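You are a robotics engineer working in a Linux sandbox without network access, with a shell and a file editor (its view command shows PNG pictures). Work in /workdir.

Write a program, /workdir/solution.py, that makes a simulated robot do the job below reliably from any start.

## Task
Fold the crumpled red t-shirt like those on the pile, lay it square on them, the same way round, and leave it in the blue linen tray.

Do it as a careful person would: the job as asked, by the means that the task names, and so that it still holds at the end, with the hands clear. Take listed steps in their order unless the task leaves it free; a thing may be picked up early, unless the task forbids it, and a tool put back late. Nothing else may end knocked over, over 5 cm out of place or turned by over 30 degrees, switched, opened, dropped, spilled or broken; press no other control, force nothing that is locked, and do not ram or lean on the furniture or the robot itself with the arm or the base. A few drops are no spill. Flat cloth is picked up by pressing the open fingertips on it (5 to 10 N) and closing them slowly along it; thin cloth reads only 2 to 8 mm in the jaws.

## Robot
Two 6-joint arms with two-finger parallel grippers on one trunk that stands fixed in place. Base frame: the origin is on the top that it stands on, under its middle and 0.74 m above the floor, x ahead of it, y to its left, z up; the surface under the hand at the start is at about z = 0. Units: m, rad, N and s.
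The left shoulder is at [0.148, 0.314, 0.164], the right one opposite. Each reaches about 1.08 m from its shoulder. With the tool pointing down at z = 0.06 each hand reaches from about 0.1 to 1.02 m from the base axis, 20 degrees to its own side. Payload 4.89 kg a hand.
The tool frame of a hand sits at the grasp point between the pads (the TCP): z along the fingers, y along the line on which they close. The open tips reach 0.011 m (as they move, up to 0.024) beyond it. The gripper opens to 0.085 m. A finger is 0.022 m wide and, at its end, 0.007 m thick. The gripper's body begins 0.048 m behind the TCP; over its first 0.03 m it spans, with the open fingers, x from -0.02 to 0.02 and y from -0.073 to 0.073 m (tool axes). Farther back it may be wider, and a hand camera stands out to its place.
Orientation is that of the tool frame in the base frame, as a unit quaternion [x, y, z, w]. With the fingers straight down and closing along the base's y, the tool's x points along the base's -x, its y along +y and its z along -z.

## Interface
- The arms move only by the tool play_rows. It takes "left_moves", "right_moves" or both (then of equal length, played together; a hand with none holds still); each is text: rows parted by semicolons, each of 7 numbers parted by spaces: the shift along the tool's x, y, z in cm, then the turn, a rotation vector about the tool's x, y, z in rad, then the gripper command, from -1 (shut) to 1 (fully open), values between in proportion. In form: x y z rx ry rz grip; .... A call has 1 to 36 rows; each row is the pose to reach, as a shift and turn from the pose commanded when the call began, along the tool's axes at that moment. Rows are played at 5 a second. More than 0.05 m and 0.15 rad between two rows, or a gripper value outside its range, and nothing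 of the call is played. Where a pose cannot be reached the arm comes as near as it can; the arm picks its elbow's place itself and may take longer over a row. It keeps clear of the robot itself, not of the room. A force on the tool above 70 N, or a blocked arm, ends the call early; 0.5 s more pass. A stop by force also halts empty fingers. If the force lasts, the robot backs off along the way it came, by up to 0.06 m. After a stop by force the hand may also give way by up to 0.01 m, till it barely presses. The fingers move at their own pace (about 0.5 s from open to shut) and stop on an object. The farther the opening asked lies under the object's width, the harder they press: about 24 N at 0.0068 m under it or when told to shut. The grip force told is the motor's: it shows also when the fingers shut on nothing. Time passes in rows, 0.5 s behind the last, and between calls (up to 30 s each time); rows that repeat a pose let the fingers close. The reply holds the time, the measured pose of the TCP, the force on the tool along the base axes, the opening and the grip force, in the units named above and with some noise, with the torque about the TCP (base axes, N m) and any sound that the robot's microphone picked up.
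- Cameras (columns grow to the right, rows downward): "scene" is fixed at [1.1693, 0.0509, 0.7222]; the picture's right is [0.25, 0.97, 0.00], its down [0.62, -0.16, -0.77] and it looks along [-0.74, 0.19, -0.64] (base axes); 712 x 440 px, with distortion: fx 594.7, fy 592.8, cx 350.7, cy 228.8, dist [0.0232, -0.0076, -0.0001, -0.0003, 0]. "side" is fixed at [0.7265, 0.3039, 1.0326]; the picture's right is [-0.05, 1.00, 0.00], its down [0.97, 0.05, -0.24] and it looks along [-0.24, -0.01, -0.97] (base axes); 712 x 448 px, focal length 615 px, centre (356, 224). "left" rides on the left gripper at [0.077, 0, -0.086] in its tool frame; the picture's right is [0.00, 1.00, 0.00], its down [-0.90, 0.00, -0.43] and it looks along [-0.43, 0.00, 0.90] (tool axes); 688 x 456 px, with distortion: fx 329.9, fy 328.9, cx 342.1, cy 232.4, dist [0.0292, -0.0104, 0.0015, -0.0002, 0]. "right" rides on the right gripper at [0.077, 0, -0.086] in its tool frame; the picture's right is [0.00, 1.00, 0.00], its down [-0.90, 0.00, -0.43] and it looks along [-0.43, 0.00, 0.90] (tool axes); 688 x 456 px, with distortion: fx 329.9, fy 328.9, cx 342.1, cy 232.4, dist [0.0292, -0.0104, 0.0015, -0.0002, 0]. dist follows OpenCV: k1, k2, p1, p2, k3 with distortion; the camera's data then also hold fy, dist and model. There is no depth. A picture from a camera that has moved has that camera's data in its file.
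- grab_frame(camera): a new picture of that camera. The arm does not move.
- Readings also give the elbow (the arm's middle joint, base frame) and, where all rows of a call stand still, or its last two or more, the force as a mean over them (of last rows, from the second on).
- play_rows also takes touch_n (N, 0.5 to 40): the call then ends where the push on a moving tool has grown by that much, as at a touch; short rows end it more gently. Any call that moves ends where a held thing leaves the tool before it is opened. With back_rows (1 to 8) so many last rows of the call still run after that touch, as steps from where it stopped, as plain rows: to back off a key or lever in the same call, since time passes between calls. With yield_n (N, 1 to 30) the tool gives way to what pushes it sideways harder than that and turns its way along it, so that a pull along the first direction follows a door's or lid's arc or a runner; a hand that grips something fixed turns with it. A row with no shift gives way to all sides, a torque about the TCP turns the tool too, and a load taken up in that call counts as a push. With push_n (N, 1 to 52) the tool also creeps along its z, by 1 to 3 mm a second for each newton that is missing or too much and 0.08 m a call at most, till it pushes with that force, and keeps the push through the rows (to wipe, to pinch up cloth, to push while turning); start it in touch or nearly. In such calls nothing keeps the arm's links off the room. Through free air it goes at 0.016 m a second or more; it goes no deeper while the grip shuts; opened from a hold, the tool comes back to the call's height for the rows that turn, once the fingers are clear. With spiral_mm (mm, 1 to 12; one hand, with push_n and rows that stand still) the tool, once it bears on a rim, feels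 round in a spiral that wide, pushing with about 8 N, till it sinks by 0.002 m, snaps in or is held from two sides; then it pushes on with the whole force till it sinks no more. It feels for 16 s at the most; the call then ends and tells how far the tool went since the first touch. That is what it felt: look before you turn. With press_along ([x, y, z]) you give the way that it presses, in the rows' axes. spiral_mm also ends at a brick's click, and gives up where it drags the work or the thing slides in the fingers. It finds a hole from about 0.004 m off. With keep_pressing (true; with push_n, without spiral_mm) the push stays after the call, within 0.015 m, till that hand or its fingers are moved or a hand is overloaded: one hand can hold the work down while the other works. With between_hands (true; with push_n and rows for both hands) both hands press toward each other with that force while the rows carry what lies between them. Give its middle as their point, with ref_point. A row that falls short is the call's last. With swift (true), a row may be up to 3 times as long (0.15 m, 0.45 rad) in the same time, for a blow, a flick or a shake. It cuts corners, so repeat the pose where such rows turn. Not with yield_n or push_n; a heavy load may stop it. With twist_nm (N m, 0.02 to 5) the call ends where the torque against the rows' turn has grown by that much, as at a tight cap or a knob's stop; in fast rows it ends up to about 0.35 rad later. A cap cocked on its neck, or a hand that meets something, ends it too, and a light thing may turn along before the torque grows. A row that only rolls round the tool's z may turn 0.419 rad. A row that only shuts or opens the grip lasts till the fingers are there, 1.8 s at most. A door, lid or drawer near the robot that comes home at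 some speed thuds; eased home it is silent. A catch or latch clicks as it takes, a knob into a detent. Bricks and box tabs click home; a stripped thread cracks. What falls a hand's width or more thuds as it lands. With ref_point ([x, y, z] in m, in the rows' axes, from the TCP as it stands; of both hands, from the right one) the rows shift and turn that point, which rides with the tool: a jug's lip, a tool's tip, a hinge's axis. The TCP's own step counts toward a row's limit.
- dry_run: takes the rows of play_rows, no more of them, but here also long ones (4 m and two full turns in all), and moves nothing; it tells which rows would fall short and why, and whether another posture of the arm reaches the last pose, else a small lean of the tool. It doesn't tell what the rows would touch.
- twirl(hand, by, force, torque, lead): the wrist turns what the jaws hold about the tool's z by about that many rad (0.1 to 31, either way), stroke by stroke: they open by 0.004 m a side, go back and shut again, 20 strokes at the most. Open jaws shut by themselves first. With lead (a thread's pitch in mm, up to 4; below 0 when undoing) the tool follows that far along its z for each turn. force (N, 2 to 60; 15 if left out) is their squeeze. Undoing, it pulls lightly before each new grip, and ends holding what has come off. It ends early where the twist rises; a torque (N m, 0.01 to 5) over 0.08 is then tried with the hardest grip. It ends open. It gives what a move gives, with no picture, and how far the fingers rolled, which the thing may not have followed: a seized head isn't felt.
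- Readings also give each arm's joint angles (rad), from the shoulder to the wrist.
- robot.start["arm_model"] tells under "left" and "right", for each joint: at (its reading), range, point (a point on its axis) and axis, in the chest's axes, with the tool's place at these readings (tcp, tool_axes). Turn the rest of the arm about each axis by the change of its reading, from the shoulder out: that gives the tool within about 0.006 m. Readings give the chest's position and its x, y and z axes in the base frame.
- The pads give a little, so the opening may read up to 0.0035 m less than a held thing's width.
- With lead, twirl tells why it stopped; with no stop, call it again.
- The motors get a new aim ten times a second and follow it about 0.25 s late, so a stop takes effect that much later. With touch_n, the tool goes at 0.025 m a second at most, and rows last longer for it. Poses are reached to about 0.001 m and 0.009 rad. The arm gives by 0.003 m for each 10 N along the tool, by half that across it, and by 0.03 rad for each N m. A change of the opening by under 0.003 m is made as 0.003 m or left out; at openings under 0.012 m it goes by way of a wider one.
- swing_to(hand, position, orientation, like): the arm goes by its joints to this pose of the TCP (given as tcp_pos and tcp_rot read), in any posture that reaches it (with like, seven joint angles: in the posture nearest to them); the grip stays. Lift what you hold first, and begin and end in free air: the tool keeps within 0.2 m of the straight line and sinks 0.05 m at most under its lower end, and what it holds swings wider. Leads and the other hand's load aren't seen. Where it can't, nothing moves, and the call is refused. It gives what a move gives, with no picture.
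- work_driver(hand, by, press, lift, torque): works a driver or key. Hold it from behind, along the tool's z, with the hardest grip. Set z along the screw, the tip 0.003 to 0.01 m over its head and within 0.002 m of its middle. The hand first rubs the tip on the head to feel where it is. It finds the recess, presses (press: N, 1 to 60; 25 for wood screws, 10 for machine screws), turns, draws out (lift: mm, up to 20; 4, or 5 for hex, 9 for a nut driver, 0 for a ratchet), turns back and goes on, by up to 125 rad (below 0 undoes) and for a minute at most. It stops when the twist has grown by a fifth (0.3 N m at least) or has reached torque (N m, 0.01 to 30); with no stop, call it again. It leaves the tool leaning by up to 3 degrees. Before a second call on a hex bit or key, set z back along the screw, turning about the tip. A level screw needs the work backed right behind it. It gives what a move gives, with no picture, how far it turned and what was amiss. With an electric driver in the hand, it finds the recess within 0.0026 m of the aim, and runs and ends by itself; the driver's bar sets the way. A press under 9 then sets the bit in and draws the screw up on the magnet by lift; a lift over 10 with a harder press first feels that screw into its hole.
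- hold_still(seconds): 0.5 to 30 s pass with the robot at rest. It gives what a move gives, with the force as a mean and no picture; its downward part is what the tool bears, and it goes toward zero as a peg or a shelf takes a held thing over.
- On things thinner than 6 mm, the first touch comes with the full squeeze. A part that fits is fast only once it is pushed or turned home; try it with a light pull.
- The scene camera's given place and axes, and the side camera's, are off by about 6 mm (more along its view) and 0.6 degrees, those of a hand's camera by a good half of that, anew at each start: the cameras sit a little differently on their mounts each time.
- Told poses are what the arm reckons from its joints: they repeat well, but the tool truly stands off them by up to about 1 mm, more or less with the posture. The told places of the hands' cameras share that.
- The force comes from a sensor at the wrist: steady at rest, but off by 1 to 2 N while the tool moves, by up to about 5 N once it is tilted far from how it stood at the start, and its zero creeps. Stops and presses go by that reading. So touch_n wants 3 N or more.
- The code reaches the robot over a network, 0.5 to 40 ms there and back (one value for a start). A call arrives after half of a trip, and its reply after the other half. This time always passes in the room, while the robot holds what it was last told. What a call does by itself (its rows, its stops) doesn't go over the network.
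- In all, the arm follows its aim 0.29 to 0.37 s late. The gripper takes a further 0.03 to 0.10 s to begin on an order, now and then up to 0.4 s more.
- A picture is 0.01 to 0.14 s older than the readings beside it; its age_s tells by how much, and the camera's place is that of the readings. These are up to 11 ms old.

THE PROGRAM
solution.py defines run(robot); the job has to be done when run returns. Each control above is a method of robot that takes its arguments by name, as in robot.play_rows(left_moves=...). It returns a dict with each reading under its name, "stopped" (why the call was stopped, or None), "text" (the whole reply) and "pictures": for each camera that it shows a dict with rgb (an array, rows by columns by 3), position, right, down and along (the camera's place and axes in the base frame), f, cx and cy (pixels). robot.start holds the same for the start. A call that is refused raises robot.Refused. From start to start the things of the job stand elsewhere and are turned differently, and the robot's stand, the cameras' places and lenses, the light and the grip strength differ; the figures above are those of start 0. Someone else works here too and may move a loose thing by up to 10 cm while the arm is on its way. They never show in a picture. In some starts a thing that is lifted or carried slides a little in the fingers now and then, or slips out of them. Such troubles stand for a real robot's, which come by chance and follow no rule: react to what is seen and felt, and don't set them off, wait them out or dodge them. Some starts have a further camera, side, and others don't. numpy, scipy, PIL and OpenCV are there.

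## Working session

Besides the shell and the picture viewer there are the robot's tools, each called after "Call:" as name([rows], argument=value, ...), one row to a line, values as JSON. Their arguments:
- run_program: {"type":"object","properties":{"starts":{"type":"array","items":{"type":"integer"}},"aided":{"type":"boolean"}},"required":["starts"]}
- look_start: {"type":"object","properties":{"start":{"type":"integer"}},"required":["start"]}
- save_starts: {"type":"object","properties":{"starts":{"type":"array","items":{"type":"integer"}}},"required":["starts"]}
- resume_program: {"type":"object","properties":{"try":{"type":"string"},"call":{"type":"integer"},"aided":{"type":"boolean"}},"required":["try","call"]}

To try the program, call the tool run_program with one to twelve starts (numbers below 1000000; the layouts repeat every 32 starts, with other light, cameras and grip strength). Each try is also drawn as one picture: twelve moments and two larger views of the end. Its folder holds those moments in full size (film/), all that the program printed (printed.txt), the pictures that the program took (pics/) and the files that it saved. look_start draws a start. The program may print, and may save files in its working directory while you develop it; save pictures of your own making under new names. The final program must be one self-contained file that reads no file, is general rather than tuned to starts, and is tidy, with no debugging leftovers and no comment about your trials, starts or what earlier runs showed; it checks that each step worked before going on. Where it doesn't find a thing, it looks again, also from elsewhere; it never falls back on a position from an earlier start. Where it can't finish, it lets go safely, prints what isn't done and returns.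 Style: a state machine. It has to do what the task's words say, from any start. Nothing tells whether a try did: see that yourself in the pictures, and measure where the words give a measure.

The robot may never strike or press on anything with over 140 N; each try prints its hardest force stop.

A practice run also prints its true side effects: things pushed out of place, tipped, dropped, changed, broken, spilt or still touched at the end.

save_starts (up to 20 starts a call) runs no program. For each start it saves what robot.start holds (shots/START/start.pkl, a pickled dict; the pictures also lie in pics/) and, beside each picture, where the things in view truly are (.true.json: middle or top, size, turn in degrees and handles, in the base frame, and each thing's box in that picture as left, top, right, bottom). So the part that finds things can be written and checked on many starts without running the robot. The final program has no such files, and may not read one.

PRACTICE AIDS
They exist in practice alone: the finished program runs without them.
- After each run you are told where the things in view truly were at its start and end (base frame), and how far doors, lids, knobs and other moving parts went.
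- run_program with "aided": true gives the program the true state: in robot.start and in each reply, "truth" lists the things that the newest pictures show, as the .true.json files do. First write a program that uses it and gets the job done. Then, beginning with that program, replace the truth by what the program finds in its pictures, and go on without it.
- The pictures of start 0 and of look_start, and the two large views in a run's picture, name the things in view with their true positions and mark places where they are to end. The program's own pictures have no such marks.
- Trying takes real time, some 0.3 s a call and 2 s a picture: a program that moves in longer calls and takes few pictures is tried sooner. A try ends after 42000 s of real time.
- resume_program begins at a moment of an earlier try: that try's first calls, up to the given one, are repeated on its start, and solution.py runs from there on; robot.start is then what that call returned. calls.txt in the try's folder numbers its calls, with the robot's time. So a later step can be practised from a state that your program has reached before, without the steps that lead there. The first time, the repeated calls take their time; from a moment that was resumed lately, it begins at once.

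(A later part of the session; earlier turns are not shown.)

View /workdir/view/o.jpg

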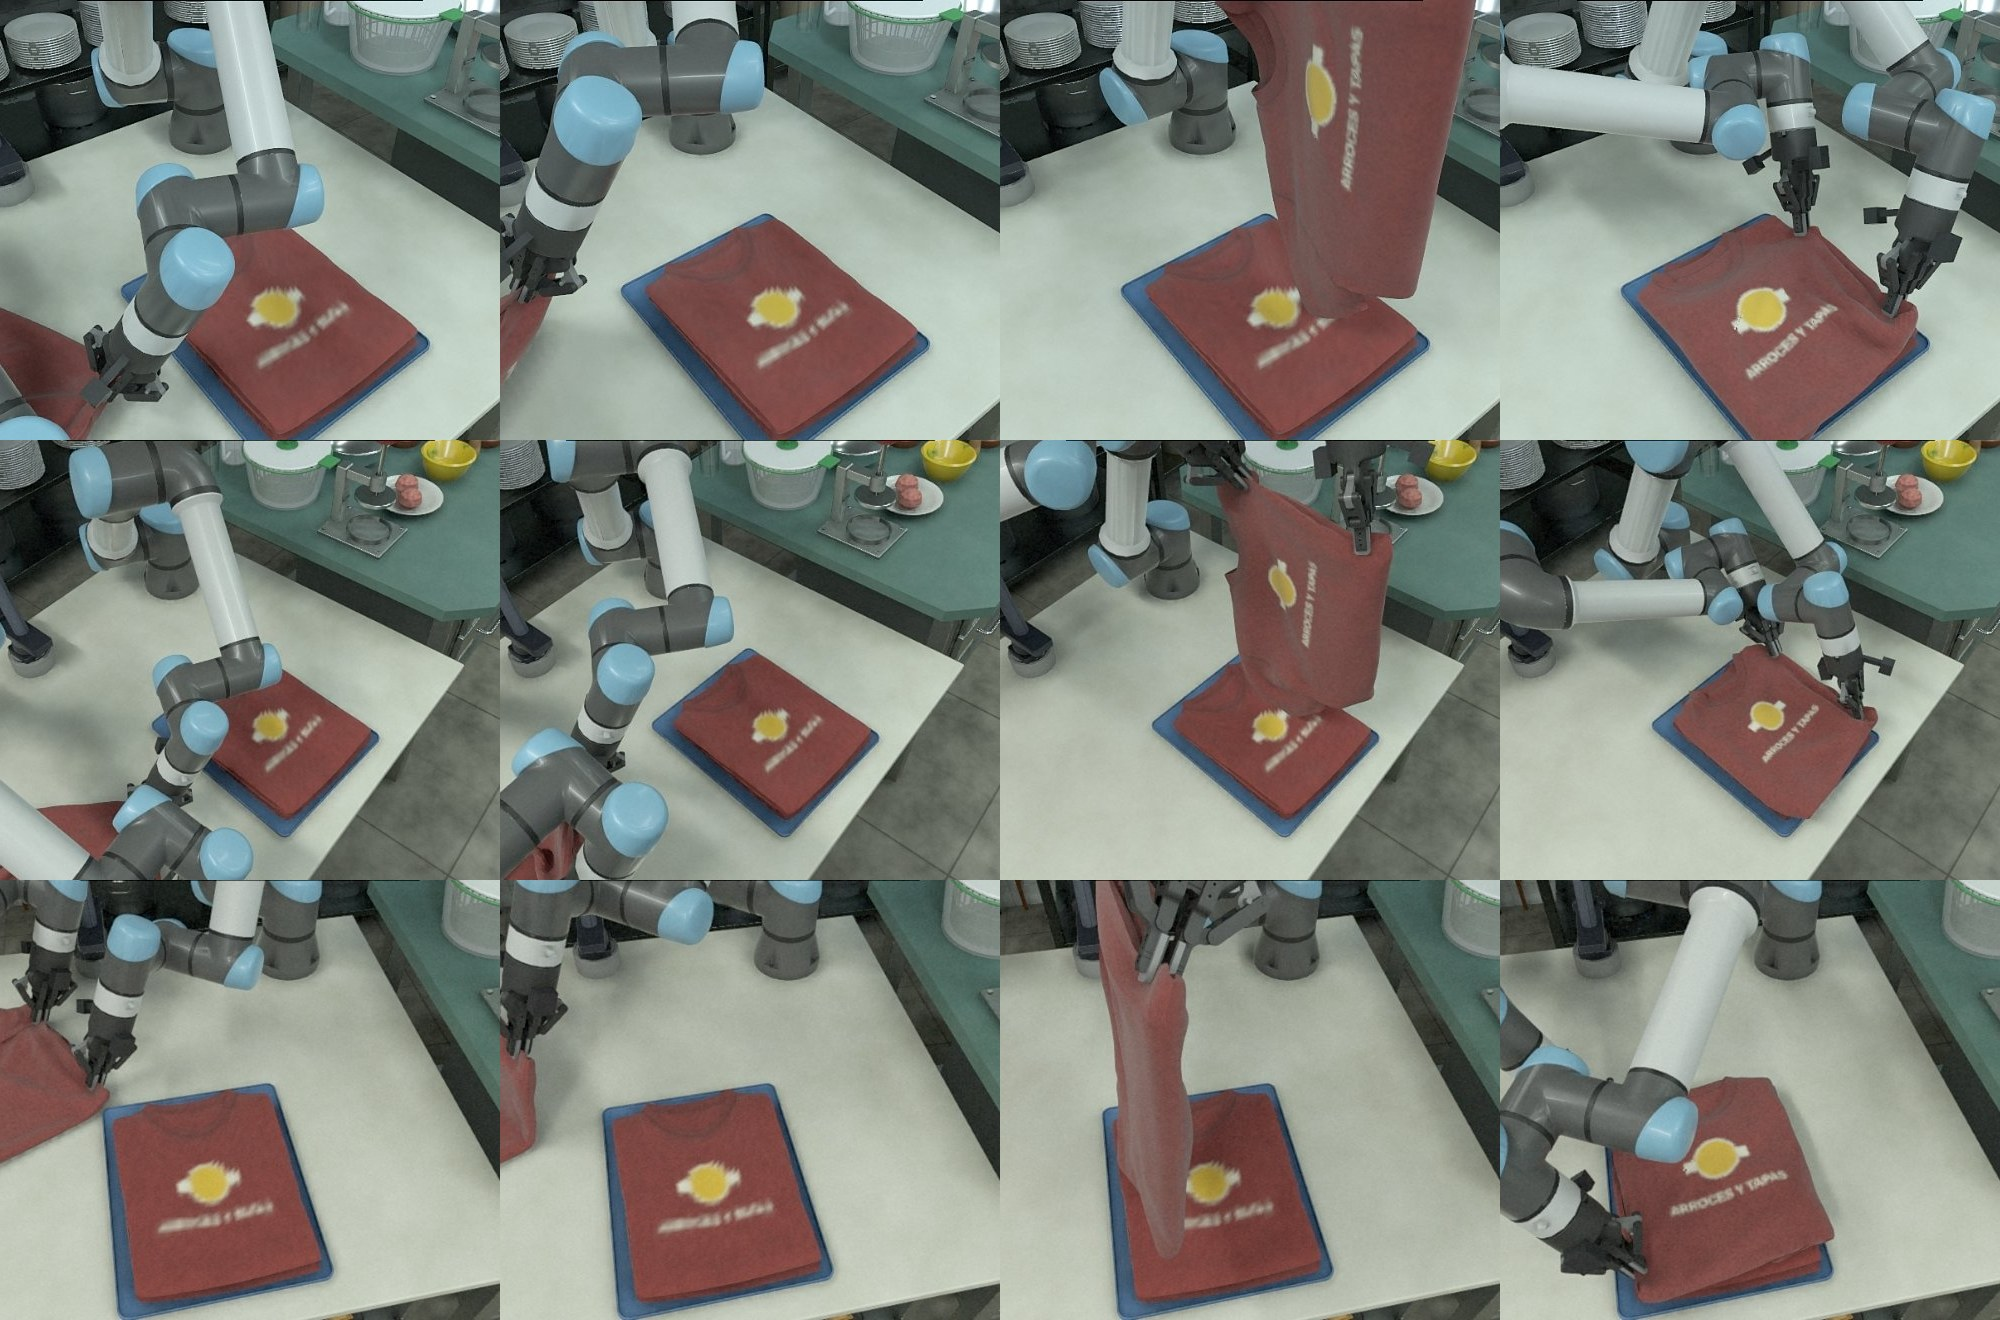

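```bash
cd /workdir; wc -l src/*.py; cat src/a_arms.py
```

```text
  466 src/a_arms.py
  401 src/b_eyes.py
  901 src/c_job.py
  123 src/dev.py
 1891 total
"""Fold the crumpled red t-shirt and lay it square on the pile in the linen tray.

The shirt is spread by holding it at two corners and drawing it over the table until it lies flat
on its face. One side is folded in and the hem is brought up to the shoulders. Lifted by the folded
side, it is then let down on the pile in a zigzag that tucks the other side under. Every state
begins with a look, and whatever goes wrong leads back to spreading.
"""
import copy
import itertools
import math
from collections import namedtuple
from functools import partial

import cv2
import numpy as np
from scipy.optimize import minimize
from scipy.spatial.transform import Rotation

PI = math.pi


class Trouble(Exception):
    """A step did not do what it should."""


class Unseen(Trouble):
    """A thing is not in the pictures."""


class NoWay(Trouble):
    """The arms cannot make a move."""


# ---------------------------------------------------------------- plane geometry

def unit(angle):
    return np.stack([np.cos(angle), np.sin(angle)], -1)


def bearing(vector):
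    return np.arctan2(vector[..., 1], vector[..., 0])


def length(vector):
    return np.linalg.norm(vector, axis=-1)


def wrap(angle, middle=0.0):
    return (angle - middle + PI) % (2 * PI) - PI + middle


class Frame:
    """A place and heading on the table, or an array of them."""

    def __init__(self, origin, angle):
        self.origin, self.angle = np.asarray(origin, float), angle
        self.x, self.y = unit(angle), unit(angle + PI / 2)

    def world(self, points):
        points = np.asarray(points, float)
        return self.origin + points[..., :1] * self.x + points[..., 1:2] * self.y

    def local(self, points):
        offset = np.asarray(points, float)[..., :2] - self.origin
        return np.stack([(offset * self.x).sum(-1), (offset * self.y).sum(-1)], -1)

    def moved(self, shift):
        return Frame(self.world(shift), self.angle)


def outside_box(points, half):
    """Signed distance from a box that is centred on the origin."""
    excess = np.abs(points) - half
    return length(np.maximum(excess, 0)) + np.minimum(excess.max(-1), 0)


# ---------------------------------------------------------------- the things of the job

TRAY_HALF = np.array([0.195, 0.16])
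TRAY_RIM = 0.009
PILE_HALF = np.array([0.186, 0.143])
PILE_TOP = 0.043
COUNTER_TOP, CLUTTER_TOP = 0.125, 0.4


def off_robot(points):
    """How far points on the table are from the feet of the robot's mast and arms."""
    return np.min([length(points) - 0.05] + [length(points - base[:2]) - 0.08 for base in BASES.values()], 0)


class Room:
    """What the arms have to keep clear of. The tray's x points away from the collars."""

    def __init__(self, cameras):
        self.cameras = np.array(cameras).reshape(-1, 3)
        self.table = self.table_half = self.tray = None
        self.slack = 0.0

    def for_pushing(self):
        """The same room for a hand that has to touch the tray and come close to the counter."""
        room = copy.copy(self)
        room.tray, room.slack = None, 0.035
        return room

    def on_table(self, points):
        return -outside_box(self.table.local(points), self.table_half)

    def off_tray(self, points):
        return outside_box(self.tray.local(points), TRAY_HALF)

    def off_counter(self, points):
        """How far points are from the table's left edge, where a counter adjoins."""
        return self.table_half[1] - self.table.local(points)[..., 1]

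    def free(self, points):
        """How far points lie inside the bare part of the table."""
        return np.min([self.on_table(points), self.off_tray(points), off_robot(points)], 0)

    def clearance(self, centres, radii):
        x, y, z = np.moveaxis(centres, -1, 0)
        gaps = [z, np.hypot(x + 0.1 * z, y) - 0.045]
        gaps += [length(centres - camera) - 0.07 for camera in self.cameras]
        if self.tray is not None:
            gaps.append(np.hypot(np.maximum(self.off_tray(centres) + 0.012, 0), np.maximum(z - PILE_TOP, 0)))
        if self.table is not None:
            beside = self.off_counter(centres)
            gaps += [np.maximum(beside + self.slack, z - COUNTER_TOP), np.maximum(beside + 0.08, z - CLUTTER_TOP)]
        return np.min(gaps, 0) - radii


# ---------------------------------------------------------------- the arms

HANDS = ("left", "right")
OTHER = {"left": "right", "right": "left"}
BASES = {"left": np.array([0.06, 0.42, 0.164]), "right": np.array([0.06, -0.42, 0.164])}
UP = np.array([0.0, 0.0, 1.0])
DOWN = Rotation.from_quat([0, 1, 0, 0])
FINGERTIP = 0.022
OPEN, WIDE, AJAR, NARROW, SHUT = 1.0, 0.4, 0.0, -0.45, -1.0

# A pose is the fingertips' place, the hand's heading, its lean along and across that, and the grip.
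YAW, PITCH, ROLL, GRIP = 3, 4, 5, 6
ANY_LEAN = np.array([lean for lean in itertools.product(np.arange(-4, 5) * 0.3, repeat=2)
                     if math.hypot(*lean) < 1.3])
BOTH_TIPS_DOWN = np.array([(pitch, 0.0) for pitch in np.arange(-5, 6) * 0.2])

# An aim that rests has its lowest fingertip at the point's height, however the hand leans; a square one is not twisted.
Aim = namedtuple("Aim", "point yaw grip leans rests square", defaults=[ANY_LEAN, False, False])
Step = namedtuple("Step", "speed aims pause", defaults=[0.0])
Leg = namedtuple("Leg", "poses seconds")

GRIPPER = np.array([[0, 0, -0.07], [0, 0.045, -0.05], [0, -0.045, -0.05], [0.077, 0, -0.09],
                    [0, 0.02, -0.005], [0, -0.02, -0.005]])
RADII = np.repeat([0.075, 0.06, 0.065, 0.048, 0.046, 0.035, 0.028, 0.016], [2, 6, 2, 10, 6, 1, 3, 2])
MOVING = slice(5, -2)


def attitude(poses):
    zero = np.zeros(len(poses))
    turn = Rotation.from_rotvec(np.c_[zero, zero, poses[:, YAW]])
    return turn * Rotation.from_rotvec(np.c_[poses[:, ROLL], -poses[:, PITCH], zero]) * DOWN


def fingertips(poses):
    """The two outer corners at the end of each finger, for each pose."""
    half = 0.007 + 0.02125 * (poses[:, GRIP] + 1)
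    ahead = np.interp(poses[:, GRIP], [-1, 0, 0.4, 0.65, 1], [0.024, 0.022, 0.0186, 0.0158, 0.011]) - FINGERTIP
    corners = np.stack([np.c_[x + 0 * half, y * half, ahead] for y in (1, -1) for x in (0.011, -0.011)], 1)
    return poses[:, None, :3] + corners @ attitude(poses).as_matrix().transpose(0, 2, 1)


def raised(pose, rises):
    return pose + np.outer(rises, np.eye(7)[2])


def aimed(aim):
    """The poses that serve an aim, one for each of its leans."""
    count = len(aim.leans)
    poses = np.c_[np.tile([*aim.point, aim.yaw], (count, 1)), aim.leans, np.full(count, aim.grip)]
    if aim.rests:
        poses[:, 2] += aim.point[2] - fingertips(poses)[..., 2].min(1)
    return poses


def arm_shape(hand, poses):
    """Centres of the spheres that cover the arm, and its leeway at each of its limits (1 is ample)."""
    axes = attitude(poses).as_matrix()
    along, base, inward = axes[:, :, 2], BASES[hand], 1 if hand == "right" else -1
    tcp = poses[:, :3] - FINGERTIP * along - base
    wrist = tcp - 0.242 * along
    radius = np.maximum(length(wrist[:, :2]), 0.134)
    azimuth = bearing(wrist) - inward * np.arcsin(0.1333 / radius)
    ahead = np.c_[unit(azimuth), 0 * azimuth]
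    normal = np.cross(UP, ahead)
    link = np.cross(along, normal)
    spread = length(link)
    link /= spread[:, None] + 1e-9
    offset = inward * normal
    forearm = wrist - 0.0997 * link - 0.1333 * offset
    span = length(forearm)
    bend = np.arccos(np.clip((span ** 2 - 0.425 ** 2 - 0.3922 ** 2) / (2 * 0.425 * 0.3922), -1, 1))
    lift = (np.arctan2((forearm * ahead).sum(1), forearm[:, 2])
            - np.arctan2(0.3922 * np.sin(bend), 0.425 + 0.3922 * np.cos(bend)))
    elbow = 0.425 * (np.sin(lift)[:, None] * ahead + np.cos(lift)[:, None] * UP)
    roll = wrap(np.arctan2((axes[:, :, 1] * link).sum(1), -(axes[:, :, 0] * link).sum(1)), azimuth - poses[:, YAW])
    links = [(0 * offset - 0.1 * UP, 0 * offset, 2), (0.138 * offset, elbow + 0.138 * offset, 6),
             (elbow + 0.07 * offset, elbow, 2), (0.85 * elbow + 0.15 * forearm, forearm, 7),
             (forearm + 0.045 * offset, forearm + 0.133 * offset, 3), (wrist - 0.05 * link, wrist, 2),
             (wrist + 0.04 * along, wrist + 0.15 * along, 4)]
    centres = [np.linspace(start, end, count, axis=1) for start, end, count in links]
    centres.append(tcp[:, None] + GRIPPER @ axes.transpose(0, 2, 1))
    centres = np.concatenate(centres, 1)
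    itself = length(centres[:, -10:, None] - centres[:, None, :6]) - RADII[-10:, None] - RADII[:6]
    leeway = [(0.808 - span) / 0.04, (span - 0.2) / 0.06, (radius - 0.235) / 0.04, (spread - 0.3) / 0.2,
              (2.9 - np.abs(roll)) / 0.4, (itself.min((1, 2)) - 0.03) / 0.04]
    return centres + base, np.stack(leeway, 1)


def arm_gaps(left, right):
    """The least gap between every one of some shapes of the left arm and of the right one."""
    a, b = (shapes.reshape(-1, 3).astype(np.float32) for shapes in (left, right))
    distance = np.sqrt(np.maximum((a * a).sum(1)[:, None] + (b * b).sum(1) - 2 * a @ b.T, 0))
    distance = distance.reshape(len(left), len(RADII), len(right), len(RADII))
    return ((distance - RADII.astype(np.float32)).min(3) - RADII[:, None]).min(1)


def strain(leeway):
    return np.where(leeway < 0, np.inf, 2 * np.clip(1 - leeway, 0, 1) ** 2)


def cheapest(costs, changes):
    """Dynamic programming over a chain of choices; changes holds one matrix for each axis of a cost."""
    totals = [costs[0]]
    for cost, change in zip(costs[1:], changes):
        total = totals[-1]
        for matrix in change:
            total = (total[..., None] + matrix.reshape(len(matrix), *[1] * (total.ndim - 1), -1)).min(0)
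        totals.append(total + cost)
    picks = [np.unravel_index(totals[-1].argmin(), totals[-1].shape)]
    for total, change in zip(totals[-2::-1], changes[::-1]):
        total = total + sum(np.ix_(*[matrix[:, k] for matrix, k in zip(change, picks[-1])]))
        picks.append(np.unravel_index(total.argmin(), total.shape))
    return totals[-1].min(), picks[::-1]


class Course:
    """The leans open to one hand along a chain of aims."""

    def __init__(self, hand, aims, room, extra):
        poses = [aimed(aim) for aim in aims]
        stacked = np.vstack(poses)
        shapes, leeway = arm_shape(hand, stacked)
        gap = room.clearance(shapes[:, MOVING], RADII[MOVING]).min(1)
        cost = strain(leeway).sum(1) + 0.3 * strain(gap / 0.015) + 0.5 * length(stacked[:, PITCH:GRIP]) ** 2
        cost[0] = extra
        cuts = np.cumsum([len(p) for p in poses])[:-1]
        keep = [np.isfinite(c) for c in np.split(cost, cuts)]
        self.cost = np.inf
        if all(k.any() for k in keep):
            self.poses, self.shapes, self.costs = ([part[k] for part, k in zip(np.split(whole, cuts), keep)]
                                                   for whole in (stacked, shapes, cost))
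            self.changes = [0.25 * length(a[:, None, PITCH:GRIP] - b[:, PITCH:GRIP]) ** 2
                            / (length(a[0, :3] - b[0, :3]) + 0.003) for a, b in zip(self.poses, self.poses[1:])]
            self.cost = cheapest(self.costs, [[c] for c in self.changes])[0]


class Arms:
    """Plans and plays moves of both hands."""

    def __init__(self, robot, room):
        self.robot, self.room = robot, room
        self.pose, self.holding = {}, set()
        self.read(robot.start)

    def read(self, reply):
        self.reply = reply
        for hand in HANDS:
            turn = Rotation.from_quat(reply[hand + "_tcp_rot"])
            point = np.array(reply[hand + "_tcp_pos"]) + turn.apply(FINGERTIP * UP)
            _, _, z, w = (turn * DOWN.inv()).as_quat()
            last = self.pose.get(hand, [0, 0, 0, bearing(point - BASES[hand]), 0, 0, OPEN])
            yaw = wrap(2 * math.atan2(z, w), last[YAW])
            roll, pitch, _ = (Rotation.from_rotvec(-yaw * UP) * turn * DOWN.inv()).as_rotvec()
            self.pose[hand] = np.array([*point, yaw, -pitch, roll, last[GRIP]])

    def point(self, hand):
        return self.pose[hand][:3].copy()

    def gap(self, hand):
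        return self.reply[hand + "_finger_gap"]

    def lowest(self, hand):
        return fingertips(self.pose[hand][None])[0, :, 2].min()

    def backward(self, hand, distance):
        return attitude(self.pose[hand][None]).apply(-distance * UP)[0]

    def here(self, hand, shift=(0, 0, 0), grip=None):
        pose = self.pose[hand]
        return Aim(pose[:3] + shift, pose[YAW], pose[GRIP] if grip is None else grip, pose[None, PITCH:GRIP])

    def plan(self, *legs, twists=(0.0,), period=PI, loose=(), room=None):
        """Chooses the leans for legs of steps and returns the cost and the legs to follow.

        A hand that holds nothing, or is named as loose, may have one of the twists and any number of
        periods added to its yaws. The others keep the twist that they have toward their first aim.
        """
        steps = [step for leg in legs for step in leg]
        ends = {}
        for hand in HANDS:
            pose = self.pose[hand]
            ends[hand] = [Aim(pose[:3], pose[YAW], pose[GRIP], pose[None, PITCH:GRIP])]
            for step in steps:
                ends[hand].append(step.aims.get(hand, ends[hand][-1]))
        counts = [max(math.ceil(max(length(np.subtract(aims[k + 1].point, aims[k].point)) / 0.14,
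                                    3 if k == 0 else abs(aims[k + 1].yaw - aims[k].yaw) / 0.6, 1))
                      for aims in ends.values()) for k in range(len(steps))]
        bound = self.holding - set(loose)
        options = [self.courses(hand, ends[hand], counts, twists, period, hand in bound, room or self.room)
                   for hand in HANDS]
        best = (np.inf,)
        for left, right in sorted(itertools.product(*options), key=lambda pair: pair[0].cost + pair[1].cost)[:12]:
            if left.cost + right.cost > best[0] - 1:
                break
            costs = [a[:, None] + b + 2 * strain((arm_gaps(p, q) - 0.01) / 0.05) if k else a[:, None] + b
                     for k, (a, b, p, q) in enumerate(zip(left.costs, right.costs, left.shapes, right.shapes))]
            cost, picks = cheapest(costs, list(zip(left.changes, right.changes)))
            if cost < best[0]:
                best = cost, np.array([[p[i], q[j]] for p, q, (i, j) in zip(left.poses, right.poses, picks)])
        if len(best) == 1:
            raise NoWay("the arms cannot make the move")
        return best[0], self.timed(best[1], legs, counts)

    @staticmethod
    def courses(hand, ends, counts, twists, period, bound, room):
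        moved = [aim is not ends[0] for aim in ends]
        if not any(moved):
            turns = [(0.0, 0.0, 0.0)]
        else:
            first = ends[moved.index(True)]
            if bound:
                turns = [(ends[0].yaw - first.yaw, 0.0, 0.0)]
            else:
                middle = bearing(np.asarray(first.point) - BASES[hand])
                turns = [(turn, twist, 2 * abs(twist) + 0.3 * abs(first.yaw + twist + turn - ends[0].yaw))
                         for twist in twists for turn in np.arange(-4, 5) * period
                         if abs(first.yaw + twist + turn - middle) < 3.2]
        found = []
        for turn, twist, extra in turns:
            turned = [aim._replace(yaw=aim.yaw + turn + twist * (not aim.square),
                                   leans=aim.leans * (-1) ** round(turn / PI)) if flag else aim
                      for aim, flag in zip(ends, moved)]
            chain = turned[:1]
            for a, b, count in zip(turned, turned[1:], counts):
                far = length(np.subtract(a.point, b.point)) > 0.06 or abs(a.yaw - b.yaw) > 0.3
                for share in np.arange(1, count) / count:
                    point, yaw = (np.multiply(p, 1 - share) + np.multiply(q, share) for p, q in zip(a[:2], b[:2]))
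                    chain.append(Aim(point, yaw, b.grip, np.vstack([ANY_LEAN] * int(far) + [a.leans[:1], b.leans])))
                chain.append(b)
            found.append(Course(hand, chain, room, extra))
        return [course for course in found if course.cost < np.inf]

    @staticmethod
    def timed(nodes, legs, counts):
        done, counts, result = 0, iter(counts), []
        for leg in legs:
            poses, seconds = [nodes[done]], [0.0]
            for step in leg:
                for _ in range(next(counts)):
                    done += 1
                    change = nodes[done] - poses[-1]
                    turn = length(change[:, YAW:GRIP]).max()
                    seconds.append(max(length(change[:, :3]).max() / step.speed, turn / 1.4, 0.01))
                    poses.append(nodes[done])
                if step.pause:
                    poses.append(poses[-1])
                    seconds.append(step.pause)
            result.append(Leg(np.array(poses), np.cumsum(seconds)))
        return result

    def follow(self, leg, **options):
        count = math.ceil(leg.seconds[-1] / 0.2)
        times = np.arange(1, count + 1) / count * leg.seconds[-1]
        nodes = np.array([[self.pose[hand] for hand in HANDS], *leg.poses[1:]]).reshape(len(leg.poses), -1)
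        rows = np.array([np.interp(times, leg.seconds, column) for column in nodes.T]).T.reshape(count, 2, -1)
        shapes = [arm_shape(hand, rows[:, k])[0] for k, hand in enumerate(HANDS)]
        if np.diag(arm_gaps(*shapes)).min() < -0.005:
            raise NoWay("the arms would meet")
        for first in range(0, count, 36):
            stopped = self.play({hand: rows[first:first + 36, k] for k, hand in enumerate(HANDS)}, **options)
            if stopped:
                return stopped
        if max(length(self.point(hand) - rows[-1, k, :3]) for k, hand in enumerate(HANDS)) > 0.02:
            raise Trouble("an arm fell short")
        return None

    def go(self, *steps, **options):
        self.follow(self.plan(steps, **options)[1][0])

    def play(self, rows, **options):
        """Plays rows of poses for some hands; returns why a touch ended them, if one did."""
        for hand, poses in rows.items():
            poses = np.vstack([self.pose[hand], poses])
            turns = attitude(poses)
            tcp = poses[:, :3] - turns.apply(FINGERTIP * UP)
            back = turns[0].inv()
            table = np.c_[100 * back.apply(tcp - tcp[0]), (back * turns).as_rotvec(), poses[:, GRIP].clip(-1, 1)]
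            options[hand + "_moves"] = "; ".join(" ".join(f"{v:.4f}" for v in row) for row in table[1:])
            if length(np.diff(tcp, axis=0)).max() > 0.049 or (turns[:-1].inv() * turns[1:]).magnitude().max() > 0.145:
                options["swift"] = True
        try:
            reply = self.robot.play_rows(**options)
        except self.robot.Refused as refusal:
            raise NoWay(f"a move was refused: {refusal}") from refusal
        for hand, poses in rows.items():
            self.pose[hand] = poses[-1]
        self.read(reply)
        lost = {hand for hand in self.holding if self.gap(hand) < 0.0012}
        self.holding -= lost
        if lost:
            raise Trouble("the cloth slipped out of the " + " and the ".join(sorted(lost)) + " hand")
        if reply["stopped"] and ("touch_n" not in options or "limit" in reply["stopped"]):
            raise Trouble(reply["stopped"])
        return reply["stopped"]

    def still(self, hands, grips, rises=0.0):
        """Rows that work the fingers and at most draw the hands back a little."""
        rows = {hand: np.tile(self.pose[hand], (len(grips), 1)) for hand in hands}
        for hand, poses in rows.items():
            poses[:, GRIP] = grips
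            poses[:, :3] += np.outer(rises, self.backward(hand, 1))
        return rows

    def closing(self, hand, inward, press):
        """Rows that shut a resting hand while its lowest fingertip goes on pressing, and then lift it a little.

        If the way into the cloth is given, the inner finger keeps its place and the outer one sweeps up to it.
        """
        grips = np.r_[np.linspace(self.pose[hand][GRIP], -0.6, 4 + int(self.pose[hand][GRIP] > 0.2) * 2), SHUT, SHUT]
        poses = self.still([hand], grips)[hand]
        tips = fingertips(poses)
        if inward is not None:
            inner = tips[:, (tips[0, :, :2] @ inward).argmax()]
            poses[:, :2] += inner[0, :2] - inner[:, :2]
            poses[1:-1, GRIP] = grips[:-2]
        lowest = tips[..., 2].min(1)
        poses[:, 2] += lowest[0] - lowest + np.clip(0.0003 * (self.reply[hand + "_force"][2] - press), -0.002, 0.01)
        return np.vstack([poses, raised(poses[-1], [0.006, 0.014])])

    def pinch(self, hands, inward=None, press=7):
        """Closes fingers that rest on the cloth; those that catch nothing try again, feeling for the pressure."""
        self.play({hand: self.closing(hand, inward, press) for hand in hands})
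        for again in (True, False):
            self.holding |= {hand for hand in hands if self.gap(hand) > 0.0014}
            hands = [hand for hand in hands if hand not in self.holding]
            if not hands:
                return
            if again:
                self.play(self.still(hands, [AJAR] * 4, [0, 0, -0.008, -0.013]))
                self.play(self.still(hands, [AJAR] * 3 + [SHUT]), push_n=7)
        raise Trouble("a pinch caught no cloth")

    def release(self, hands=HANDS, rise=0.11):
        """Opens the fingers and draws them clear."""
        self.holding -= set(hands)
        self.play(self.still(hands, [AJAR] * 5, rise * np.array([0, 0.04, 0.27, 0.64, 1])))
```

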